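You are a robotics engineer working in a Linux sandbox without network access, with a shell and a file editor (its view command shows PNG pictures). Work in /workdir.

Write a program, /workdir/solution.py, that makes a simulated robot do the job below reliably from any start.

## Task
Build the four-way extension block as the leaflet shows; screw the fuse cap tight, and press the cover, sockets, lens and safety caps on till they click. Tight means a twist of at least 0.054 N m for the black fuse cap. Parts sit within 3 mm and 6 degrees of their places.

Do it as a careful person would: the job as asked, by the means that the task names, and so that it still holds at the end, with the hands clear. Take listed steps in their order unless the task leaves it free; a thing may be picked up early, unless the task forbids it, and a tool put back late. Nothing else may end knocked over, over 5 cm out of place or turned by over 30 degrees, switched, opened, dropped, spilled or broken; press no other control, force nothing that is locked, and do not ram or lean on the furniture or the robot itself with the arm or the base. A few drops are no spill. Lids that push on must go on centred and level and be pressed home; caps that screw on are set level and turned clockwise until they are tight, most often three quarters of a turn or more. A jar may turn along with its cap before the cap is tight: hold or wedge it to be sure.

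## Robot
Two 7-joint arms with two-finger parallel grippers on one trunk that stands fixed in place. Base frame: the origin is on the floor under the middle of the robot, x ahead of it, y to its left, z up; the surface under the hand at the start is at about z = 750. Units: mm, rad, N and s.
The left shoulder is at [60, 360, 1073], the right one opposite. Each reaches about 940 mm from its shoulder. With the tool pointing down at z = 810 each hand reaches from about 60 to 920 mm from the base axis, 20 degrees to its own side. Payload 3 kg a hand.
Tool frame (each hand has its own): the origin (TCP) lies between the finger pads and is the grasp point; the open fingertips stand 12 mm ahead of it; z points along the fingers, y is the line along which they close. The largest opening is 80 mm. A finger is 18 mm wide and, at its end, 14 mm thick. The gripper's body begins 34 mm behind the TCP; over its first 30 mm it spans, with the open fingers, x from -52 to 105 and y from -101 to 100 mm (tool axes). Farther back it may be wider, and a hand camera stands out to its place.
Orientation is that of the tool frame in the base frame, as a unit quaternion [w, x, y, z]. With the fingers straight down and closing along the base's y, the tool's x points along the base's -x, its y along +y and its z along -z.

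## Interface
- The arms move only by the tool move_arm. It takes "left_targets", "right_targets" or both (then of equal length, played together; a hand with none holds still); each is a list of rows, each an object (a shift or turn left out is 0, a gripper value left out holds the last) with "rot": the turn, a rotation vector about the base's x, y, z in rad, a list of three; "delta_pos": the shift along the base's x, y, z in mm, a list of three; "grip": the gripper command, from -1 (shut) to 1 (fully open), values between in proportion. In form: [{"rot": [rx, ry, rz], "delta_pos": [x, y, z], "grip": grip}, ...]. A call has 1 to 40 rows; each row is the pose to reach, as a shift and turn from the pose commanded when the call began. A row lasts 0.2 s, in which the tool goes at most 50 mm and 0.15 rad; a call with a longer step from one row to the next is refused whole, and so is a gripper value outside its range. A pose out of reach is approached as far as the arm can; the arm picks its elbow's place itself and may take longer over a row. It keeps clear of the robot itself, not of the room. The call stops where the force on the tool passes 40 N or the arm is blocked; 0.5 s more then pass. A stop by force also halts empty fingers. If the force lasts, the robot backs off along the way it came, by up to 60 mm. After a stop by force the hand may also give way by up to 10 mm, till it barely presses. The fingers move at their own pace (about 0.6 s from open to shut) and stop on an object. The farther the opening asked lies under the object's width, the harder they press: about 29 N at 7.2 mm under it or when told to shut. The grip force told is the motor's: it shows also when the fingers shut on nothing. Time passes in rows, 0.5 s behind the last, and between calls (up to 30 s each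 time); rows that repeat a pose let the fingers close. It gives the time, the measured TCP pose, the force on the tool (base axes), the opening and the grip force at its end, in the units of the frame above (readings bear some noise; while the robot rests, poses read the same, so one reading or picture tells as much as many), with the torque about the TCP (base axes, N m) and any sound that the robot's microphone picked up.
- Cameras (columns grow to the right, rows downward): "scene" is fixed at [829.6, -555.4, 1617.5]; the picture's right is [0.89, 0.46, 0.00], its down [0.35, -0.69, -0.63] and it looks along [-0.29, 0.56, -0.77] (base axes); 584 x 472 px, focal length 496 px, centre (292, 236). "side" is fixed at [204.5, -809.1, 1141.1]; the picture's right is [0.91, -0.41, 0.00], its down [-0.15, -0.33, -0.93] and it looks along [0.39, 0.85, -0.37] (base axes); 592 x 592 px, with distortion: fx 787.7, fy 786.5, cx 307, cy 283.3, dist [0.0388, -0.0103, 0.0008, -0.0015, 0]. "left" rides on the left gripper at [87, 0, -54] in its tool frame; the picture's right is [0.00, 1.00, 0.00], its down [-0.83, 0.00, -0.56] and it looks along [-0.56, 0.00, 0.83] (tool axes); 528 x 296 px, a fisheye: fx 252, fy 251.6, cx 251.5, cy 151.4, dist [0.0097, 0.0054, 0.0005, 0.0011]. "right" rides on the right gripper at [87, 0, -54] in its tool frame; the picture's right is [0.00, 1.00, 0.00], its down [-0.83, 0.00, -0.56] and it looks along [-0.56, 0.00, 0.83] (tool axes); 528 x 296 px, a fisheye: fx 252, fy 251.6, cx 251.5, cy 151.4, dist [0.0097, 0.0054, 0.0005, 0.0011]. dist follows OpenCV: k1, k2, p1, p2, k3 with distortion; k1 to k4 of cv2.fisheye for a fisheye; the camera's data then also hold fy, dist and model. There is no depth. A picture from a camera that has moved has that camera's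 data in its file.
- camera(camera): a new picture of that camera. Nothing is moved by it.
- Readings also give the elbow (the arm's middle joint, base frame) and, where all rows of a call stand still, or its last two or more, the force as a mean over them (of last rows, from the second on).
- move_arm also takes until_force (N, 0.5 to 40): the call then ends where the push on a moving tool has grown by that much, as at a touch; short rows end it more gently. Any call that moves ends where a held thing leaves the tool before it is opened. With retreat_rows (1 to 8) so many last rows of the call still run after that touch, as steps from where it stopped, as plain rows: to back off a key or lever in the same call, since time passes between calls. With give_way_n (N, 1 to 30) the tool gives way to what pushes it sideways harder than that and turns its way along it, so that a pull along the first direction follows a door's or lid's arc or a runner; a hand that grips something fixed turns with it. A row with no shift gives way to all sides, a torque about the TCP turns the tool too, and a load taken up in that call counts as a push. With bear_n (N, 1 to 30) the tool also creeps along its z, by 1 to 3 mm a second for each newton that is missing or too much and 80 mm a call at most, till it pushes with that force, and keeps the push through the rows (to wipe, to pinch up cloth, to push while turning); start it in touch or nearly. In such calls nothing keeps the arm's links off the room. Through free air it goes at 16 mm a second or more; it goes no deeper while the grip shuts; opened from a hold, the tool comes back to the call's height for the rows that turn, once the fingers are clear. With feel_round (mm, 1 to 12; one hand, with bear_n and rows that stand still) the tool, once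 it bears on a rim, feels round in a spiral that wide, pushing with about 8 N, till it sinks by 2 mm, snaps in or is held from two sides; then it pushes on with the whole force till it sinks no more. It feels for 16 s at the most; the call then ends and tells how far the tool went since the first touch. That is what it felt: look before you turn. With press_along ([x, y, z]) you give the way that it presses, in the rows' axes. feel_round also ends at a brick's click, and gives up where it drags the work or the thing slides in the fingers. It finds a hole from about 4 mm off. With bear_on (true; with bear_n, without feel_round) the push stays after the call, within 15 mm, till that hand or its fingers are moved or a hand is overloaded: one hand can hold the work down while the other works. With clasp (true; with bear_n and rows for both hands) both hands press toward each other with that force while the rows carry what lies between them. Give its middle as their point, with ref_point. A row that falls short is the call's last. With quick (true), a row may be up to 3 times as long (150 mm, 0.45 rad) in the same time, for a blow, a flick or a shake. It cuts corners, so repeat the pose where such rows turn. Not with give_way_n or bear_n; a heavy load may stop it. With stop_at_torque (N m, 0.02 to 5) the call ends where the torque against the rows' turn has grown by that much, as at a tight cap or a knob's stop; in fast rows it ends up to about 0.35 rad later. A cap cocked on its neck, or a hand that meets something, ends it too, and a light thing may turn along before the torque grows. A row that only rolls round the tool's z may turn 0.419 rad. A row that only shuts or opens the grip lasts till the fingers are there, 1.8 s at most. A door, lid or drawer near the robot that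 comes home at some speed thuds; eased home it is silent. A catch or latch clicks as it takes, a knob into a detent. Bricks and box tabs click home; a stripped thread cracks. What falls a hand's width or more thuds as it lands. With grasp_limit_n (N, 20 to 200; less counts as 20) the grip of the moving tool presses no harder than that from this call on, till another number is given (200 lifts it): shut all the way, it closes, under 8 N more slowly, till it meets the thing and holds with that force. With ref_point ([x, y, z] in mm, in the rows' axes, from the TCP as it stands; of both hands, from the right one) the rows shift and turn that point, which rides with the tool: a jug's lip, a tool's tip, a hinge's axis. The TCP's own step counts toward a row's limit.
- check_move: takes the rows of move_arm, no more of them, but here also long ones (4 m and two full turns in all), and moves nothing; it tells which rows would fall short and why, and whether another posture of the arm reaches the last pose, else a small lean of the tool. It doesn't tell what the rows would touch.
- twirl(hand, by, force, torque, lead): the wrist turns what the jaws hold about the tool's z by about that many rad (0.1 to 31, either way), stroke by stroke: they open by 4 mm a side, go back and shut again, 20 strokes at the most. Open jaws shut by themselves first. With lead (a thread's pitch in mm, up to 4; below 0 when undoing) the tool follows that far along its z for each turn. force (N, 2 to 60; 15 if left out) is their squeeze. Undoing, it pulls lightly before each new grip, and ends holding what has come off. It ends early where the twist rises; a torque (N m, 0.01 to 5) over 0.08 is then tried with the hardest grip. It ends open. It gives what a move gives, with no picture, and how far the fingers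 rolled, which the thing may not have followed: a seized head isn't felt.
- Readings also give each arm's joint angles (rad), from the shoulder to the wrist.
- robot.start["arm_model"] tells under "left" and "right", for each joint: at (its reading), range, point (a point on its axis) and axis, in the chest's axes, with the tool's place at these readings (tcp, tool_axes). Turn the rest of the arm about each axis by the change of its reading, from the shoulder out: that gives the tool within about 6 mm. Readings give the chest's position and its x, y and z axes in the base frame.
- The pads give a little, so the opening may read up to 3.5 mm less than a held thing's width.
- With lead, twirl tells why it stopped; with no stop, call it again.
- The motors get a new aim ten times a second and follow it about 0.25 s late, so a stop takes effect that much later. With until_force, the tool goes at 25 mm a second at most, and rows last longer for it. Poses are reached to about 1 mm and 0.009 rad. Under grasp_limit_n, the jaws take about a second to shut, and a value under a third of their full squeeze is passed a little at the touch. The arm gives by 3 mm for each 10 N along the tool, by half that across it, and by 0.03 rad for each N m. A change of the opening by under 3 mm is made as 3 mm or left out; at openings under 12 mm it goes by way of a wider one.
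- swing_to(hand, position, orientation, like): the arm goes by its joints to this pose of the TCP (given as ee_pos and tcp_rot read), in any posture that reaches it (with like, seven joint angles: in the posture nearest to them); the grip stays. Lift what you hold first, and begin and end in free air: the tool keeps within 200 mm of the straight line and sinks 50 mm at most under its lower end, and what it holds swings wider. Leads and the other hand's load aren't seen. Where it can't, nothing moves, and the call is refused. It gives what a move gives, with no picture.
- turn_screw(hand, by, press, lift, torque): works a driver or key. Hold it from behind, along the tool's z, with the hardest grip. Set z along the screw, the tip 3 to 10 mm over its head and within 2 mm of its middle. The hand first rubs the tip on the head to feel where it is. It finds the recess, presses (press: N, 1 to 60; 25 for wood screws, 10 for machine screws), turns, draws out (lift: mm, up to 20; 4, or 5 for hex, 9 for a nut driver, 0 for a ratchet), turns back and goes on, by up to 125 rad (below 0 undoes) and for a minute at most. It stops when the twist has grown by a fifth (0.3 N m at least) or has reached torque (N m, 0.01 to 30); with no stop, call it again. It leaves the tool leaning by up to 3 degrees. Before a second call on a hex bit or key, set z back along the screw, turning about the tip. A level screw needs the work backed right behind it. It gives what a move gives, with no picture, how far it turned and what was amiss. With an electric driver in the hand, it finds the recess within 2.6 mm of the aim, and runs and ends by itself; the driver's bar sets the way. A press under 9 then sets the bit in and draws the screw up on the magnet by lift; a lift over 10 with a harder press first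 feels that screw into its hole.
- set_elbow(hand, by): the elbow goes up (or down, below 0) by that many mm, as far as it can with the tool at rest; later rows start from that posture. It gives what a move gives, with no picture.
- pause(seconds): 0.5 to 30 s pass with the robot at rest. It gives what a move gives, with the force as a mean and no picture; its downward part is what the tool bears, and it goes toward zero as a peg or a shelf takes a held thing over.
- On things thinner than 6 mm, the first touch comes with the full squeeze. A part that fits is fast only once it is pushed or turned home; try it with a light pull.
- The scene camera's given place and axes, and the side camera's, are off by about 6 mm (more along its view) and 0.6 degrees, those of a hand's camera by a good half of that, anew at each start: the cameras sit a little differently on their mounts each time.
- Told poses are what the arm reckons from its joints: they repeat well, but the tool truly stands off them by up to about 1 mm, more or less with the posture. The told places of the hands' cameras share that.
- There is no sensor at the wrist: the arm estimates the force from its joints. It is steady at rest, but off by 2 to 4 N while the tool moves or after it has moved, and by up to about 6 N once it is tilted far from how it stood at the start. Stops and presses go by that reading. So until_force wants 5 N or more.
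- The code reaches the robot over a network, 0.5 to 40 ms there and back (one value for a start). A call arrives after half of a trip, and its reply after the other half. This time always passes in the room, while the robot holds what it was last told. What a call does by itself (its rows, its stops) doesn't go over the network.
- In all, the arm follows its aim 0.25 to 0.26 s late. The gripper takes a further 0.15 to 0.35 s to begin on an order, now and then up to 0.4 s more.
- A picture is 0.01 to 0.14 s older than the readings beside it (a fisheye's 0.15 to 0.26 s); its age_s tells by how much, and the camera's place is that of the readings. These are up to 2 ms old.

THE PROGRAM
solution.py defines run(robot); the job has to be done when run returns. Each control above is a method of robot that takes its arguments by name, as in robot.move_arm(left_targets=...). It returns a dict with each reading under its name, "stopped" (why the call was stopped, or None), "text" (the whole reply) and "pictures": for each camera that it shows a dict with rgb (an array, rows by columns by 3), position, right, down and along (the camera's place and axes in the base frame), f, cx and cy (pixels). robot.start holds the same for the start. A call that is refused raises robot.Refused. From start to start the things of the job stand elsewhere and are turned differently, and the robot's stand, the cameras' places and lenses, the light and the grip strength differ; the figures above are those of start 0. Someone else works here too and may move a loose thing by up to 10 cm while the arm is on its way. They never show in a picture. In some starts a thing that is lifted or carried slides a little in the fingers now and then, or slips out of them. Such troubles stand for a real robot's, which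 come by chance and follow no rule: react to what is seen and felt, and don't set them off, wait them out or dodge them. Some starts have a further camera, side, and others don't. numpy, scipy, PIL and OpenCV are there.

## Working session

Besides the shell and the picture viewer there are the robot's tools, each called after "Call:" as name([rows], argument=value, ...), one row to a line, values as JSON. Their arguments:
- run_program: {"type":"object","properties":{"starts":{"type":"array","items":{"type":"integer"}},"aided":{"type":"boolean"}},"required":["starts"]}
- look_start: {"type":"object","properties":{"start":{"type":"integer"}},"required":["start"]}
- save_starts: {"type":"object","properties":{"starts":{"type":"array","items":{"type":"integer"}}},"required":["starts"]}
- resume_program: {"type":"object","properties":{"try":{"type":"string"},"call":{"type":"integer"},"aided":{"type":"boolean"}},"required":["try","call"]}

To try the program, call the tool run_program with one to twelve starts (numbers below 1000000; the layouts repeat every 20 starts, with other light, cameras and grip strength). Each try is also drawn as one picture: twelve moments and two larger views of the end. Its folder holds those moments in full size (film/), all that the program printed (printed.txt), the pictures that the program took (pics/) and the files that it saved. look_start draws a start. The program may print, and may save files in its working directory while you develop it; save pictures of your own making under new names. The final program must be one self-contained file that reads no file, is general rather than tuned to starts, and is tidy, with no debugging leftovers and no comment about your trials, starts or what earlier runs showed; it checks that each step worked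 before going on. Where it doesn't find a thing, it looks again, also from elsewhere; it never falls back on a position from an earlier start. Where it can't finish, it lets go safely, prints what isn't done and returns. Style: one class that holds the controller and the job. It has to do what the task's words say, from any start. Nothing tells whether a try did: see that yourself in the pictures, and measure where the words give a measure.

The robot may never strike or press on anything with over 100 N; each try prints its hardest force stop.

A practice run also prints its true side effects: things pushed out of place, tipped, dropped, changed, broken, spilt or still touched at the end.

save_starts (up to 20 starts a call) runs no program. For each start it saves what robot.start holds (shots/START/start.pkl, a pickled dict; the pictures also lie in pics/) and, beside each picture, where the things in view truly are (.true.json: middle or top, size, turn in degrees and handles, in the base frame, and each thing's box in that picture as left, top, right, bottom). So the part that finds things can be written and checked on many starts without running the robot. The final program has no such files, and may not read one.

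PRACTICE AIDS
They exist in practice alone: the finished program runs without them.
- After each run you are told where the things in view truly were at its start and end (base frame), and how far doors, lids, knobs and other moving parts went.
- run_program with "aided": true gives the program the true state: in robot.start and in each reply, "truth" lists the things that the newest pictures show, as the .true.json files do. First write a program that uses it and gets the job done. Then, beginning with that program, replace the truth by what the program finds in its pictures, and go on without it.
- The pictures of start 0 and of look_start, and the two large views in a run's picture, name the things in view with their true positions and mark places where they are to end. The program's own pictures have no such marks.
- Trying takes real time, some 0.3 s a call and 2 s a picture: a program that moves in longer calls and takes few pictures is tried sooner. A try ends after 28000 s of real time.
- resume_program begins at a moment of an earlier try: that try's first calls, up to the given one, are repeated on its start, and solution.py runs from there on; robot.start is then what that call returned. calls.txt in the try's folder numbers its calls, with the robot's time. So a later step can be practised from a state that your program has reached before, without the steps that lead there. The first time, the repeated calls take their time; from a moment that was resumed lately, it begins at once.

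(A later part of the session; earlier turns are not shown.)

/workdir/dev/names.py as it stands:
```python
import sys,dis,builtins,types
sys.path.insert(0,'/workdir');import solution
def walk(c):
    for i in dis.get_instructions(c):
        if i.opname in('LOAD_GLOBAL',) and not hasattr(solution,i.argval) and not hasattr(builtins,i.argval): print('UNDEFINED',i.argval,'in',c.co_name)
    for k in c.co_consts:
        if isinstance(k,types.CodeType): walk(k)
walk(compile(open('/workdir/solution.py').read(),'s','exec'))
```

Call:
run_program(starts=[140,141,143,145,147,148,153,154,156,157,158,159], aided=true)

```text
start 140: the program ran to its end; ended at 954 s after 552 calls; force stops 0; side effects: none; picture: runs/033_start140/film.png
truly, at the start (base frame, mm): black mains inlet middle [744.0, 474.0, 773.0], turned 57.0 degrees; brown contact rail middle [525.0, 355.0, 778.0], turned -90.0 degrees; green contact rail middle [575.0, 355.0, 778.0], turned -90.0 degrees; blue contact rail middle [625.0, 355.0, 778.0], turned -90.0 degrees; red push switch middle [695.0, 325.0, 779.0], turned -90.0 degrees; cartridge fuse middle [695.0, 270.0, 778.0], turned -90.0 degrees; white extension block cover middle [690.0, 50.0, 769.0], turned -90.0 degrees; black fuse cap middle [700.0, -170.0, 770.0], turned -90.0 degrees; orange pilot lens middle [700.0, -225.0, 777.0], turned -90.0 degrees; grey socket insert middle [535.0, -180.0, 769.0], turned -90.0 degrees; grey socket insert middle [448.0, -369.0, 763.0], turned 45.0 degrees; grey socket insert middle [617.0, -180.0, 769.0], turned -90.0 degrees; grey socket insert middle [617.0, -255.0, 769.0], turned -90.0 degrees; yellow safety cap middle [444.0, -280.0, 762.0], turned -159.0 degrees; yellow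 safety cap middle [617.0, -330.0, 776.0], turned -90.0 degrees; white extension block base middle [580.0, 50.0, 778.0], turned -90.0 degrees
truly, at the end (base frame, mm): black mains inlet middle [580.0, 202.0, 776.0], turned -91.0 degrees; brown contact rail middle [565.0, -3.0, 775.0], turned -90.0 degrees; green contact rail middle [580.0, -3.0, 775.0], turned -90.0 degrees; blue contact rail middle [595.0, -4.0, 775.0], turned -90.0 degrees; red push switch middle [581.0, 170.0, 782.0], turned -90.0 degrees; cartridge fuse middle [580.0, 114.0, 792.0], turned -105.0 degrees; white extension block cover middle [581.0, 50.0, 786.0], turned -90.0 degrees; black fuse cap middle [581.0, 114.0, 804.0], turned -60.0 degrees; orange pilot lens middle [581.0, 142.0, 796.0], turned -45.0 degrees; grey socket insert middle [580.0, -78.0, 794.0], turned -91.0 degrees; grey socket insert middle [581.0, 72.0, 794.0], turned 90.0 degrees; grey socket insert middle [581.0, -28.0, 794.0], turned -90.0 degrees; grey socket insert middle [581.0, 22.0, 794.0], turned -90.0 degrees; yellow safety cap middle [580.0, -28.0, 803.0], turned -90.0 degrees; yellow safety cap middle [580.0, -78.0, 803.0], turned -90.0 degrees
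The extension block is built.

start 141: the program ran to its end; ended at 1079 s after 606 calls; force stops 0; side effects: none; picture: runs/033_start141/film.png
truly, at the start (base frame, mm): black mains inlet middle [677.0, 530.0, 773.0], turned 80.0 degrees; brown contact rail middle [575.0, 405.0, 778.0], turned -90.0 degrees; green contact rail middle [625.0, 405.0, 778.0], turned -90.0 degrees; blue contact rail middle [675.0, 405.0, 778.0], turned -90.0 degrees; red push switch middle [751.0, 533.0, 779.0], turned 152.0 degrees; cartridge fuse middle [745.0, 320.0, 778.0], turned -90.0 degrees; white extension block cover middle [740.0, 100.0, 769.0], turned -90.0 degrees; black fuse cap middle [750.0, -120.0, 770.0], turned -90.0 degrees; orange pilot lens middle [750.0, -175.0, 777.0], turned -90.0 degrees; grey socket insert middle [476.0, -202.0, 757.0], turned 4.0 degrees; grey socket insert middle [493.0, -279.0, 759.0], turned 127.0 degrees; grey socket insert middle [667.0, -130.0, 769.0], turned -90.0 degrees; grey socket insert middle [667.0, -205.0, 769.0], turned -90.0 degrees; yellow safety cap middle [585.0, -280.0, 776.0], turned -90.0 degrees; yellow safety cap middle [667.0, -280.0, 776.0], turned -90.0 degrees; white extension block base middle [630.0, 100.0, 778.0], turned -90.0 degrees
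truly, at the end (base frame, mm): black mains inlet middle [631.0, 254.0, 776.0], turned -90.0 degrees; brown contact rail middle [616.0, 48.0, 775.0], turned -90.0 degrees; green contact rail middle [631.0, 48.0, 775.0], turned -90.0 degrees; blue contact rail middle [646.0, 48.0, 775.0], turned -90.0 degrees; red push switch middle [630.0, 220.0, 782.0], turned 90.0 degrees; cartridge fuse middle [631.0, 164.0, 792.0], turned -106.0 degrees; white extension block cover middle [631.0, 100.0, 786.0], turned -90.0 degrees; black fuse cap middle [631.0, 164.0, 804.0], turned -60.0 degrees; orange pilot lens middle [631.0, 192.0, 796.0], turned -44.0 degrees; grey socket insert middle [631.0, -28.0, 794.0], turned 90.0 degrees; grey socket insert middle [631.0, 122.0, 794.0], turned 90.0 degrees; grey socket insert middle [631.0, 22.0, 794.0], turned -90.0 degrees; grey socket insert middle [631.0, 72.0, 794.0], turned -90.0 degrees; yellow safety cap middle [631.0, 22.0, 803.0], turned -90.0 degrees; yellow safety cap middle [631.0, -28.0, 803.0], turned -90.0 degrees
truly, parts that move: top left built-in cupboard drawer slides from 0 (shut) to 353 (open) mm: 0 at the start, 0 to 0 on the way, 0 at the end
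The extension block is built.

start 143: the program ran to its end; ended at 2029 s after 1063 calls; force stops 0; side effects: none; picture: runs/033_start143/film.png
truly, at the start (base frame, mm): black mains inlet middle [853.0, 429.0, 773.0], turned 9.0 degrees; brown contact rail middle [675.0, 305.0, 778.0], turned -90.0 degrees; green contact rail middle [725.0, 305.0, 778.0], turned -90.0 degrees; blue contact rail middle [775.0, 305.0, 778.0], turned -90.0 degrees; red push switch middle [782.0, 431.0, 779.0], turned -20.0 degrees; cartridge fuse middle [845.0, 220.0, 778.0], turned -90.0 degrees; white extension block cover middle [840.0, 0.0, 769.0], turned -90.0 degrees; black fuse cap middle [850.0, -220.0, 770.0], turned -90.0 degrees; orange pilot lens middle [850.0, -275.0, 777.0], turned -90.0 degrees; grey socket insert middle [583.0, -298.0, 757.0], turned -117.0 degrees; grey socket insert middle [685.0, -305.0, 769.0], turned -90.0 degrees; grey socket insert middle [767.0, -230.0, 769.0], turned -90.0 degrees; grey socket insert middle [767.0, -305.0, 769.0], turned -90.0 degrees; yellow safety cap middle [588.0, -176.0, 762.0], turned 18.0 degrees; yellow safety cap middle [767.0, -380.0, 776.0], turned -90.0 degrees; white extension block base middle [730.0, 0.0, 778.0], turned -90.0 degrees
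truly, at the end (base frame, mm): black mains inlet middle [731.0, 153.0, 776.0], turned -90.0 degrees; brown contact rail middle [715.0, -52.0, 775.0], turned -90.0 degrees; green contact rail middle [730.0, -53.0, 775.0], turned -90.0 degrees; blue contact rail middle [745.0, -53.0, 775.0], turned -90.0 degrees; red push switch middle [731.0, 121.0, 782.0], turned -90.0 degrees; cartridge fuse middle [731.0, 65.0, 792.0], turned -105.0 degrees; white extension block cover middle [731.0, 0.0, 786.0], turned -90.0 degrees; black fuse cap middle [731.0, 64.0, 804.0], turned -90.0 degrees; orange pilot lens middle [731.0, 92.0, 796.0], turned 15.0 degrees; grey socket insert middle [731.0, -128.0, 794.0], turned -90.0 degrees; grey socket insert middle [731.0, -28.0, 794.0], turned -90.0 degrees; grey socket insert middle [731.0, -78.0, 794.0], turned -90.0 degrees; grey socket insert middle [731.0, 22.0, 794.0], turned -90.0 degrees; yellow safety cap middle [731.0, -78.0, 803.0], turned -90.0 degrees; yellow safety cap middle [731.0, -128.0, 803.0], turned -90.0 degrees
truly, parts that move: top left built-in cupboard drawer slides from 0 (shut) to 353 (open) mm: 0 at the start, 0 to 0 on the way, 0 at the end
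The extension block is built.

start 145: the program ran to its end; ended at 898 s after 544 calls; force stops 0; side effects: none; picture: runs/033_start145/film.png
truly, at the start (base frame, mm): black mains inlet middle [588.0, 420.0, 773.0], turned 128.0 degrees; brown contact rail middle [525.0, 305.0, 778.0], turned -90.0 degrees; green contact rail middle [458.0, 56.0, 760.0], turned 95.0 degrees; blue contact rail middle [625.0, 305.0, 778.0], turned -90.0 degrees; red push switch middle [695.0, 275.0, 779.0], turned -90.0 degrees; cartridge fuse middle [695.0, 220.0, 778.0], turned -90.0 degrees; white extension block cover middle [690.0, 0.0, 769.0], turned -90.0 degrees; black fuse cap middle [700.0, -220.0, 770.0], turned -90.0 degrees; orange pilot lens middle [700.0, -275.0, 777.0], turned -90.0 degrees; grey socket insert middle [535.0, -230.0, 769.0], turned -90.0 degrees; grey socket insert middle [446.0, -285.0, 759.0], turned -81.0 degrees; grey socket insert middle [617.0, -230.0, 769.0], turned -90.0 degrees; grey socket insert middle [617.0, -305.0, 769.0], turned -90.0 degrees; yellow safety cap middle [443.0, -338.0, 762.0], turned -95.0 degrees; yellow safety cap middle [617.0, -380.0, 776.0], turned -90.0 degrees; white extension block base middle [580.0, 0.0, 778.0], turned -90.0 degrees
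truly, at the end (base frame, mm): black mains inlet middle [580.0, 153.0, 776.0], turned -90.0 degrees; brown contact rail middle [566.0, -52.0, 775.0], turned -90.0 degrees; green contact rail middle [581.0, -52.0, 775.0], turned 90.0 degrees; blue contact rail middle [595.0, -52.0, 775.0], turned -90.0 degrees; red push switch middle [581.0, 121.0, 782.0], turned -90.0 degrees; cartridge fuse middle [580.0, 65.0, 792.0], turned -101.0 degrees; white extension block cover middle [581.0, 1.0, 786.0], turned -90.0 degrees; black fuse cap middle [581.0, 65.0, 804.0], turned -60.0 degrees; orange pilot lens middle [581.0, 93.0, 796.0], turned -44.0 degrees; grey socket insert middle [581.0, -127.0, 794.0], turned -90.0 degrees; grey socket insert middle [581.0, 23.0, 794.0], turned -90.0 degrees; grey socket insert middle [581.0, -77.0, 794.0], turned -90.0 degrees; grey socket insert middle [581.0, -27.0, 794.0], turned -90.0 degrees; yellow safety cap middle [581.0, -77.0, 803.0], turned -90.0 degrees; yellow safety cap middle [581.0, -127.0, 803.0], turned -90.0 degrees
The extension block is built.

start 147: the program ran to its end; ended at 1193 s after 646 calls; force stops 0; side effects: none; picture: runs/033_start147/film.png
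truly, at the start (base frame, mm): black mains inlet middle [810.0, 376.0, 773.0], turned -125.0 degrees; brown contact rail middle [625.0, 255.0, 778.0], turned -90.0 degrees; green contact rail middle [675.0, 255.0, 778.0], turned -90.0 degrees; blue contact rail middle [725.0, 255.0, 778.0], turned -90.0 degrees; red push switch middle [795.0, 225.0, 779.0], turned -90.0 degrees; cartridge fuse middle [795.0, 170.0, 778.0], turned -90.0 degrees; white extension block cover middle [790.0, -50.0, 769.0], turned -90.0 degrees; black fuse cap middle [800.0, -270.0, 770.0], turned -90.0 degrees; orange pilot lens middle [800.0, -325.0, 777.0], turned -90.0 degrees; grey socket insert middle [534.0, -294.0, 757.0], turned -85.0 degrees; grey socket insert middle [635.0, -355.0, 769.0], turned -90.0 degrees; grey socket insert middle [717.0, -280.0, 769.0], turned -90.0 degrees; grey socket insert middle [717.0, -355.0, 769.0], turned -90.0 degrees; yellow safety cap middle [538.0, -218.0, 762.0], turned 114.0 degrees; yellow safety cap middle [717.0, -430.0, 776.0], turned -90.0 degrees; white extension block base middle [680.0, -50.0, 778.0], turned -90.0 degrees
truly, at the end (base frame, mm): black mains inlet middle [680.0, 104.0, 776.0], turned -90.0 degrees; brown contact rail middle [665.0, -102.0, 775.0], turned -90.0 degrees; green contact rail middle [680.0, -103.0, 775.0], turned -90.0 degrees; blue contact rail middle [696.0, -102.0, 775.0], turned -90.0 degrees; red push switch middle [680.0, 71.0, 782.0], turned -90.0 degrees; cartridge fuse middle [681.0, 15.0, 792.0], turned -105.0 degrees; white extension block cover middle [681.0, -50.0, 786.0], turned -90.0 degrees; black fuse cap middle [681.0, 14.0, 804.0], turned -60.0 degrees; orange pilot lens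 middle [681.0, 42.0, 796.0], turned -30.0 degrees; grey socket insert middle [681.0, -178.0, 794.0], turned -90.0 degrees; grey socket insert middle [681.0, -78.0, 794.0], turned -90.0 degrees; grey socket insert middle [681.0, -128.0, 794.0], turned -90.0 degrees; grey socket insert middle [681.0, -28.0, 794.0], turned -90.0 degrees; yellow safety cap middle [681.0, -128.0, 803.0], turned 90.0 degrees; yellow safety cap middle [681.0, -178.0, 803.0], turned -90.0 degrees
truly, parts that move: top left built-in cupboard drawer slides from 0 (shut) to 353 (open) mm: 0 at the start, 0 to 0 on the way, 0 at the end
The extension block is built.

start 148: the program ran to its end; ended at 1506 s after 795 calls; force stops 0; side effects: none; picture: runs/033_start148/film.png
truly, at the start (base frame, mm): black mains inlet middle [836.0, 585.0, 773.0], turned -138.0 degrees; brown contact rail middle [675.0, 455.0, 778.0], turned -90.0 degrees; green contact rail middle [725.0, 455.0, 778.0], turned -90.0 degrees; blue contact rail middle [775.0, 455.0, 778.0], turned -90.0 degrees; red push switch middle [845.0, 425.0, 779.0], turned -90.0 degrees; cartridge fuse middle [845.0, 370.0, 778.0], turned -90.0 degrees; white extension block cover middle [840.0, 150.0, 769.0], turned -90.0 degrees; black fuse cap middle [850.0, -70.0, 770.0], turned -90.0 degrees; orange pilot lens middle [850.0, -125.0, 777.0], turned -90.0 degrees; grey socket insert middle [596.0, -8.0, 759.0], turned -101.0 degrees; grey socket insert middle [685.0, -155.0, 769.0], turned -90.0 degrees; grey socket insert middle [767.0, -80.0, 769.0], turned -90.0 degrees; grey socket insert middle [767.0, -155.0, 769.0], turned -90.0 degrees; yellow safety cap middle [584.0, -230.0, 762.0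], turned -152.0 degrees; yellow safety cap middle [767.0, -230.0, 776.0], turned -90.0 degrees; grey trousers middle [594.0, -793.0, 764.0], its own corners (two of the hem, then the upper outer ends) [[372.0, -1060.0, 752.0], [568.0, -1222.0, 756.0], [804.0, -852.0, 756.0], [932.0, -576.0, 756.0]], the middle of its top edge [884.0, -745.0, 752.0], 54% lying open
truly, at the end (base frame, mm): black mains inlet middle [730.0, 303.0, 776.0], turned -90.0 degrees; brown contact rail middle [715.0, 97.0, 775.0], turned -90.0 degrees; green contact rail middle [730.0, 96.0, 775.0], turned -90.0 degrees; blue contact rail middle [745.0, 96.0, 775.0], turned -90.0 degrees; red push switch middle [730.0, 270.0, 782.0], turned 90.0 degrees; cartridge fuse middle [730.0, 214.0, 792.0], turned -105.0 degrees; white extension block cover middle [730.0, 150.0, 786.0], turned -90.0 degrees; black fuse cap middle [730.0, 214.0, 804.0], turned 139.0 degrees; orange pilot lens middle [730.0, -147.0, 769.0], turned 62.0 degrees; grey socket insert middle [596.0, -8.0, 759.0], turned -101.0 degrees; grey socket insert middle [685.0, -155.0, 769.0], turned -90.0 degrees; grey socket insert middle [767.0, -80.0, 769.0], turned -90.0 degrees; grey socket insert middle [767.0, -155.0, 769.0], turned -90.0 degrees; yellow safety cap middle [584.0, -230.0, 762.0], turned -152.0 degrees; yellow safety cap middle [767.0, -230.0, 776.0], turned -90.0 degrees
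Stopped: the lens could not be fitted. Not fitted: lens, socket, socket, socket, socket, safety cap, safety cap.

start 153: the program ran to its end; ended at 850 s after 529 calls; force stops 0; side effects: none; picture: runs/033_start153/film.png
truly, at the start (base frame, mm): black mains inlet middle [817.0, 463.0, 773.0], turned 7.0 degrees; brown contact rail middle [625.0, 355.0, 778.0], turned -90.0 degrees; green contact rail middle [675.0, 355.0, 778.0], turned -90.0 degrees; blue contact rail middle [725.0, 355.0, 778.0], turned -90.0 degrees; red push switch middle [774.0, 478.0, 779.0], turned -163.0 degrees; cartridge fuse middle [795.0, 270.0, 778.0], turned -90.0 degrees; white extension block cover middle [790.0, 50.0, 769.0], turned -90.0 degrees; black fuse cap middle [800.0, -170.0, 770.0], turned -90.0 degrees; orange pilot lens middle [800.0, -225.0, 777.0], turned -90.0 degrees; grey socket insert middle [540.0, -164.0, 757.0], turned 15.0 degrees; grey socket insert middle [635.0, -255.0, 769.0], turned -90.0 degrees; grey socket insert middle [717.0, -180.0, 769.0], turned -90.0 degrees; grey socket insert middle [717.0, -255.0, 769.0], turned -90.0 degrees; yellow safety cap middle [538.0, -226.0, 762.0], turned -179.0 degrees; yellow safety cap middle [717.0, -330.0, 776.0], turned -90.0 degrees; white extension block base middle [680.0, 50.0, 778.0], turned -90.0 degrees
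truly, at the end (base frame, mm): black mains inlet middle [680.0, 203.0, 776.0], turned -90.0 degrees; brown contact rail middle [666.0, -2.0, 775.0], turned -90.0 degrees; green contact rail middle [681.0, -2.0, 775.0], turned -90.0 degrees; blue contact rail middle [696.0, -3.0, 775.0], turned -90.0 degrees; red push switch middle [680.0, 171.0, 782.0], turned 90.0 degrees; cartridge fuse middle [681.0, 114.0, 792.0], turned -105.0 degrees; white extension block cover middle [681.0, 50.0, 786.0], turned -90.0 degrees; black fuse cap middle [681.0, 114.0, 804.0], turned -74.0 degrees; orange pilot lens middle [681.0, 142.0, 796.0], turned -42.0 degrees; grey socket insert middle [681.0, -78.0, 794.0], turned 90.0 degrees; grey socket insert middle [681.0, 22.0, 794.0], turned -90.0 degrees; grey socket insert middle [681.0, -28.0, 794.0], turned -90.0 degrees; grey socket insert middle [681.0, 72.0, 794.0], turned -90.0 degrees; yellow safety cap middle [681.0, -28.0, 803.0], turned 91.0 degrees; yellow safety cap middle [681.0, -78.0, 803.0], turned -90.0 degrees
The extension block is built.

start 154: the program ran to its end; ended at 931 s after 569 calls; force stops 0; side effects: none; picture: runs/033_start154/film.png
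truly, at the start (base frame, mm): black mains inlet middle [724.0, 583.0, 773.0], turned -76.0 degrees; brown contact rail middle [625.0, 455.0, 778.0], turned -90.0 degrees; green contact rail middle [675.0, 455.0, 778.0], turned -90.0 degrees; blue contact rail middle [725.0, 455.0, 778.0], turned -90.0 degrees; red push switch middle [795.0, 425.0, 779.0], turned -90.0 degrees; cartridge fuse middle [795.0, 370.0, 778.0], turned -90.0 degrees; white extension block cover middle [790.0, 150.0, 769.0], turned -90.0 degrees; black fuse cap middle [800.0, -70.0, 770.0], turned -90.0 degrees; orange pilot lens middle [800.0, -125.0, 777.0], turned -90.0 degrees; grey socket insert middle [539.0, -87.0, 757.0], turned -99.0 degrees; grey socket insert middle [528.0, -196.0, 757.0], turned -31.0 degrees; grey socket insert middle [717.0, -80.0, 769.0], turned -90.0 degrees; grey socket insert middle [717.0, -155.0, 769.0], turned -90.0 degrees; yellow safety cap middle [635.0, -230.0, 776.0], turned -90.0 degrees; yellow safety cap middle [717.0, -230.0, 776.0], turned -90.0 degrees; white extension block base middle [680.0, 150.0, 778.0], turned -90.0 degrees
truly, at the end (base frame, mm): black mains inlet middle [680.0, 303.0, 776.0], turned -90.0 degrees; brown contact rail middle [666.0, 97.0, 775.0], turned -90.0 degrees; green contact rail middle [680.0, 97.0, 775.0], turned -90.0 degrees; blue contact rail middle [695.0, 97.0, 775.0], turned -90.0 degrees; red push switch middle [680.0, 270.0, 782.0], turned 90.0 degrees; cartridge fuse middle [681.0, 214.0, 792.0], turned -105.0 degrees; white extension block cover middle [681.0, 150.0, 786.0], turned -90.0 degrees; black fuse cap middle [681.0, 214.0, 804.0], turned -60.0 degrees; orange pilot lens middle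 [681.0, 242.0, 796.0], turned 15.0 degrees; grey socket insert middle [681.0, 122.0, 794.0], turned -90.0 degrees; grey socket insert middle [681.0, 22.0, 794.0], turned -90.0 degrees; grey socket insert middle [681.0, 172.0, 794.0], turned -90.0 degrees; grey socket insert middle [681.0, 72.0, 794.0], turned -90.0 degrees; yellow safety cap middle [681.0, 72.0, 803.0], turned -90.0 degrees; yellow safety cap middle [681.0, 22.0, 803.0], turned -90.0 degrees
truly, parts that move: top left built-in cupboard drawer slides from 0 (shut) to 353 (open) mm: 0 at the start, 0 to 0 on the way, 0 at the end
The extension block is built.

start 156: the program ran to its end; ended at 907 s after 558 calls; force stops 0; side effects: none; picture: runs/033_start156/film.png
truly, at the start (base frame, mm): black mains inlet middle [745.0, 490.0, 773.0], turned -90.0 degrees; brown contact rail middle [575.0, 455.0, 778.0], turned -90.0 degrees; green contact rail middle [625.0, 455.0, 778.0], turned -90.0 degrees; blue contact rail middle [675.0, 455.0, 778.0], turned -90.0 degrees; red push switch middle [745.0, 425.0, 779.0], turned -90.0 degrees; cartridge fuse middle [745.0, 370.0, 778.0], turned -90.0 degrees; white extension block cover middle [740.0, 150.0, 769.0], turned -90.0 degrees; black fuse cap middle [750.0, -70.0, 770.0], turned -90.0 degrees; orange pilot lens middle [750.0, -125.0, 777.0], turned -90.0 degrees; grey socket insert middle [494.0, -213.0, 759.0], turned 34.0 degrees; grey socket insert middle [585.0, -155.0, 769.0], turned -90.0 degrees; grey socket insert middle [667.0, -80.0, 769.0], turned -90.0 degrees; grey socket insert middle [667.0, -155.0, 769.0], turned -90.0 degrees; yellow safety cap middle [488.0, -90.0, 762.0], turned -53.0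 degrees; yellow safety cap middle [667.0, -230.0, 776.0], turned -90.0 degrees; white extension block base middle [630.0, 150.0, 778.0], turned -90.0 degrees
truly, at the end (base frame, mm): black mains inlet middle [630.0, 303.0, 776.0], turned -90.0 degrees; brown contact rail middle [616.0, 98.0, 775.0], turned -90.0 degrees; green contact rail middle [631.0, 98.0, 775.0], turned -90.0 degrees; blue contact rail middle [646.0, 97.0, 775.0], turned -90.0 degrees; red push switch middle [630.0, 270.0, 782.0], turned 90.0 degrees; cartridge fuse middle [631.0, 214.0, 792.0], turned -108.0 degrees; white extension block cover middle [631.0, 150.0, 786.0], turned -90.0 degrees; black fuse cap middle [631.0, 214.0, 804.0], turned -76.0 degrees; orange pilot lens middle [631.0, 242.0, 796.0], turned 44.0 degrees; grey socket insert middle [631.0, 172.0, 794.0], turned 90.0 degrees; grey socket insert middle [631.0, 22.0, 794.0], turned -90.0 degrees; grey socket insert middle [631.0, 122.0, 794.0], turned -90.0 degrees; grey socket insert middle [631.0, 72.0, 794.0], turned -90.0 degrees; yellow safety cap middle [631.0, 72.0, 803.0], turned -90.0 degrees; yellow safety cap middle [631.0, 22.0, 803.0], turned -90.0 degrees; white extension block base middle [631.0, 150.0, 778.0], turned -90.0 degrees
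truly, parts that move: top left built-in cupboard drawer slides from 0 (shut) to 353 (open) mm: 0 at the start, 0 to 0 on the way, 0 at the end
The extension block is built.

start 157: the program ran to its end; ended at 810 s after 517 calls; force stops 0; side effects: none; picture: runs/033_start157/film.png
truly, at the start (base frame, mm): black mains inlet middle [724.0, 426.0, 773.0], turned -14.0 degrees; brown contact rail middle [525.0, 305.0, 778.0], turned -90.0 degrees; green contact rail middle [575.0, 305.0, 778.0], turned -90.0 degrees; blue contact rail middle [625.0, 305.0, 778.0], turned -90.0 degrees; red push switch middle [695.0, 275.0, 779.0], turned -90.0 degrees; cartridge fuse middle [695.0, 220.0, 778.0], turned -90.0 degrees; white extension block cover middle [690.0, 0.0, 769.0], turned -90.0 degrees; black fuse cap middle [700.0, -220.0, 770.0], turned -90.0 degrees; orange pilot lens middle [700.0, -275.0, 777.0], turned -90.0 degrees; grey socket insert middle [535.0, -230.0, 769.0], turned -90.0 degrees; grey socket insert middle [438.0, -226.0, 757.0], turned -57.0 degrees; grey socket insert middle [617.0, -230.0, 769.0], turned -90.0 degrees; grey socket insert middle [617.0, -305.0, 769.0], turned -90.0 degrees; yellow safety cap middle [453.0, -425.0, 762.0], turned 49.0 degrees; yellow safety cap middle [617.0, -380.0, 776.0], turned -90.0 degrees; extension block work board middle [640.0, 0.0, 763.0], turned -90.0 degrees
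truly, at the end (base frame, mm): black mains inlet middle [579.0, 153.0, 776.0], turned -90.0 degrees; brown contact rail middle [565.0, -52.0, 775.0], turned -90.0 degrees; green contact rail middle [580.0, -53.0, 775.0], turned -90.0 degrees; blue contact rail middle [595.0, -52.0, 775.0], turned -90.0 degrees; red push switch middle [579.0, 121.0, 782.0], turned -90.0 degrees; cartridge fuse middle [580.0, 64.0, 792.0], turned -107.0 degrees; white extension block cover middle [580.0, 0.0, 786.0], turned -90.0 degrees; black fuse cap middle [580.0, 64.0, 804.0], turned -60.0 degrees; orange pilot lens middle [580.0, 92.0, 796.0], turned -44.0 degrees; grey socket insert middle [580.0, -28.0, 794.0], turned -90.0 degrees; grey socket insert middle [580.0, -128.0, 794.0], turned -90.0 degrees; grey socket insert middle [580.0, -78.0, 794.0], turned -90.0 degrees; grey socket insert middle [580.0, 22.0, 794.0], turned -90.0 degrees; yellow safety cap middle [580.0, -78.0, 803.0], turned 90.0 degrees; yellow safety cap middle [580.0, -128.0, 803.0], turned -90.0 degrees
truly, parts that move: top left built-in cupboard drawer slides from 0 (shut) to 353 (open) mm: 0 at the start, 0 to 0 on the way, 0 at the end
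The extension block is built.

start 158: the program ran to its end; ended at 852 s after 529 calls; force stops 0; side effects: none; picture: runs/033_start158/film.png
truly, at the start (base frame, mm): black mains inlet middle [692.0, 527.0, 773.0], turned -148.0 degrees; brown contact rail middle [525.0, 405.0, 778.0], turned -90.0 degrees; green contact rail middle [575.0, 405.0, 778.0], turned -90.0 degrees; blue contact rail middle [625.0, 405.0, 778.0], turned -90.0 degrees; red push switch middle [695.0, 375.0, 779.0], turned -90.0 degrees; cartridge fuse middle [695.0, 320.0, 778.0], turned -90.0 degrees; white extension block cover middle [690.0, 100.0, 769.0], turned -90.0 degrees; black fuse cap middle [700.0, -120.0, 770.0], turned -90.0 degrees; orange pilot lens middle [700.0, -175.0, 777.0], turned -90.0 degrees; grey socket insert middle [535.0, -130.0, 769.0], turned -90.0 degrees; grey socket insert middle [426.0, -44.0, 757.0], turned 95.0 degrees; grey socket insert middle [617.0, -130.0, 769.0], turned -90.0 degrees; grey socket insert middle [617.0, -205.0, 769.0], turned -90.0 degrees; yellow safety cap middle [427.0, -115.0, 762.0], turned 112.0 degrees; yellow safety cap middle [617.0, -280.0, 776.0], turned -90.0 degrees; white extension block base middle [580.0, 100.0, 778.0], turned -90.0 degrees
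truly, at the end (base frame, mm): black mains inlet middle [580.0, 253.0, 776.0], turned -90.0 degrees; brown contact rail middle [566.0, 47.0, 775.0], turned -90.0 degrees; green contact rail middle [581.0, 47.0, 775.0], turned -90.0 degrees; blue contact rail middle [595.0, 48.0, 775.0], turned -90.0 degrees; red push switch middle [580.0, 220.0, 782.0], turned 90.0 degrees; cartridge fuse middle [580.0, 164.0, 792.0], turned -105.0 degrees; white extension block cover middle [580.0, 100.0, 786.0], turned -90.0 degrees; black fuse cap middle [580.0, 164.0, 804.0], turned -60.0 degrees; orange pilot lens middle [580.0, 192.0, 796.0], turned -44.0 degrees; grey socket insert middle [580.0, 72.0, 794.0], turned -90.0 degrees; grey socket insert middle [581.0, -28.0, 794.0], turned 90.0 degrees; grey socket insert middle [580.0, 22.0, 794.0], turned -90.0 degrees; grey socket insert middle [580.0, 122.0, 794.0], turned -90.0 degrees; yellow safety cap middle [580.0, 22.0, 803.0], turned 90.0 degrees; yellow safety cap middle [581.0, -28.0, 803.0], turned -90.0 degrees; white extension block base middle [580.0, 100.0, 778.0], turned -90.0 degrees
The extension block is built.

start 159: the program ran to its end; ended at 846 s after 525 calls; force stops 0; side effects: none; picture: runs/033_start159/film.png
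truly, at the start (base frame, mm): black mains inlet middle [656.0, 532.0, 773.0], turned 176.0 degrees; brown contact rail middle [525.0, 405.0, 778.0], turned -90.0 degrees; green contact rail middle [575.0, 405.0, 778.0], turned -90.0 degrees; blue contact rail middle [625.0, 405.0, 778.0], turned -90.0 degrees; red push switch middle [695.0, 375.0, 779.0], turned -90.0 degrees; cartridge fuse middle [695.0, 320.0, 778.0], turned -90.0 degrees; white extension block cover middle [690.0, 100.0, 769.0], turned -90.0 degrees; black fuse cap middle [700.0, -120.0, 770.0], turned -90.0 degrees; orange pilot lens middle [700.0, -175.0, 777.0], turned -90.0 degrees; grey socket insert middle [436.0, -133.0, 757.0], turned -28.0 degrees; grey socket insert middle [535.0, -205.0, 769.0], turned -90.0 degrees; grey socket insert middle [617.0, -130.0, 769.0], turned -90.0 degrees; grey socket insert middle [617.0, -205.0, 769.0], turned -90.0 degrees; yellow safety cap middle [455.0, -233.0, 762.0], turned 143.0 degrees; yellow safety cap middle [617.0, -280.0, 776.0], turned -90.0 degrees; extension block work board middle [640.0, 100.0, 763.0], turned -90.0 degrees
truly, at the end (base frame, mm): black mains inlet middle [580.0, 254.0, 776.0], turned -90.0 degrees; brown contact rail middle [565.0, 48.0, 775.0], turned -90.0 degrees; green contact rail middle [581.0, 48.0, 775.0], turned -90.0 degrees; blue contact rail middle [595.0, 47.0, 775.0], turned -90.0 degrees; red push switch middle [580.0, 220.0, 782.0], turned 90.0 degrees; cartridge fuse middle [580.0, 165.0, 792.0], turned -105.0 degrees; white extension block cover middle [580.0, 100.0, 786.0], turned -90.0 degrees; black fuse cap middle [580.0, 164.0, 804.0], turned -60.0 degrees; orange pilot lens middle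 [580.0, 192.0, 796.0], turned -45.0 degrees; grey socket insert middle [581.0, -28.0, 794.0], turned 90.0 degrees; grey socket insert middle [580.0, 72.0, 794.0], turned -90.0 degrees; grey socket insert middle [580.0, 122.0, 794.0], turned -90.0 degrees; grey socket insert middle [580.0, 22.0, 794.0], turned -90.0 degrees; yellow safety cap middle [580.0, 22.0, 803.0], turned 90.0 degrees; yellow safety cap middle [581.0, -28.0, 803.0], turned -90.0 degrees; white extension block base middle [580.0, 100.0, 778.0], turned -90.0 degrees
truly, parts that move: top left built-in cupboard drawer slides from 0 (shut) to 353 (open) mm: 0 at the start, 0 to 0 on the way, 0 at the end
The extension block is built.
```

```bash
cd /workdir && python3 dev/ev.py 033
```

```text
140 E380 brownrail2:rub@167 | cover5:TAKE@235,exam@260,stock@260 | fusecap7:yaw@[-60.0] | socket10:rub@427 | socket12:lean@471
141 E399 inlet0:rub@115 | fusecap7:yaw@[-60.0] | socket10:rubx2@401 | socket12:lean@442,relay@442,LOSTx2@448,examx2@484,PINCH@496,TAKE@496 | safetycap13:rub@571
143 E380 brownrail2:LOST@154,MOUNT@156,examx8@182,leanx5@188,rescuex5@188,stockx7@226,PINCHx4@242,TAKEx4@242,ERRpinch@579(-0.5 0.4 3.6) | greenrail3:rubx4@666 | fusecap7:relay@776,yaw@[-91.0] | lens8:LOST@841,MOUNT@843,exam@866 | socket9:rubx2@918
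145 E371 cover5:rub@253 | fusecap7:yaw@[-60.0] | socket9:rubx2@379 | socket12:lean@449,relay@449
147 E371 inlet0:LOST@116,MOUNT@118,exam@142 | brownrail2:LOST@207,MOUNT@209,exam@234 | cover5:TAKE@329,exam@351,stock@351,ERRblock@368(-0.3 -7.2 1.1),rub@375 | fusecap7:yaw@[-60.0] | socket10:rubx2@529
148 E426 inlet0:rubx2@110 | fusecap7:relay@293,TAKE@317,exam@343,yaw@[140.0] | lens8:relay@390,LOST@396,examx9@422,rescuex4@429,ERRpinchx2@429(0.4 3.4 -0.2),PINCHx4@435,TAKEx4@435
153 E383 inlet0:rubx3@112 | cover5:ERRblock@258(4.1 1.2 2.3) | fusecap7:yaw@[-74.0] | socket9:rubx12@373 | socket11:rub@440 | safetycap13:slid@489(-0.4 -0.1 2.8|0.0 -0.0 -0.0)
154 E424 inlet0:rub@110 | cover5:rub@252 | fusecap7:relay@295,yaw@[-59.0] | socket9:rubx2@406
156 E387 bluerail4:rubx4@221 | fusecap7:relay@295,yaw@[-75.0] | socket9:rub@401 | socket11:rub@468 | socket12:lean@481
157 E378 cover5:ERRblock@251(4.7 -0.1 1.6) | fusecap7:yaw@[-60.0] | socket11:rub@421 | socket12:rub@451
158 E398 inlet0:rub@109 | fusecap7:yaw@[-60.0] | socket9:rubx15@369 | socket10:rub@412
159 E413 bluerail4:slid@214(-0.6 0.0 2.4|0.0 -0.0 -0.0) | cover5:ERRblock@253(-3.7 0.7 1.8) | fusecap7:yaw@[-60.0] | socket9:rubx2@369 | socket10:slid@392(-0.6 -0.1 1.7|0.0 0.0 -0.0),rub@399 | socket12:rub@461
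```

```bash
cd /workdir && ls && ls runs | tail -30 && wc -l src/*.py && cat dev/final.sh && cat dev/build.sh && cat dev/f.sh
```

```text
dev
pics
runs
shots
solution.py
src
start0
tmp
028_start1003
028_start1005
028_start1007
028_start1008
028_start1013
028_start1014
028_start1016
028_start1017
028_start1018
028_start1019
029_start1007
029_start122
030_start1007
030_start122
030_start136
030_start137
031_start123
032_start123
033_start140
033_start141
033_start143
033_start145
033_start147
033_start148
033_start153
033_start154
033_start156
033_start157
033_start158
033_start159
  182 src/a_geom.py
  198 src/b_kit.py
  334 src/c_vision.py
  776 src/d_job.py
 1490 total
#!/bin/bash
cd /workdir; cat src/[a-d]_*.py > solution.py; python3 dev/names.py; awk 'length>120{print FILENAME": "FNR": "length}' solution.py; python3 -c "import solution; print('imports ok')"; wc -l solution.py
#!/bin/bash
# usage: build.sh [extra python lines]
cd /workdir; cat src/[a-d]_*.py dev/tail.py > solution.py; for l in "$@"; do echo "$l" >> solution.py; done; python3 dev/names.py
f () 
{ 
    awk -F'[][]' -v a=$2 -v b=$3 '$2>=a&&$2<=b' runs/$1/log.txt | grep -v -E "$4" | sed -E 's/-0\.0([ |)])/0\1/g; s/ 0\.0([ |)])/ 0\1/g' | cut -c1-190;
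    echo
}
```

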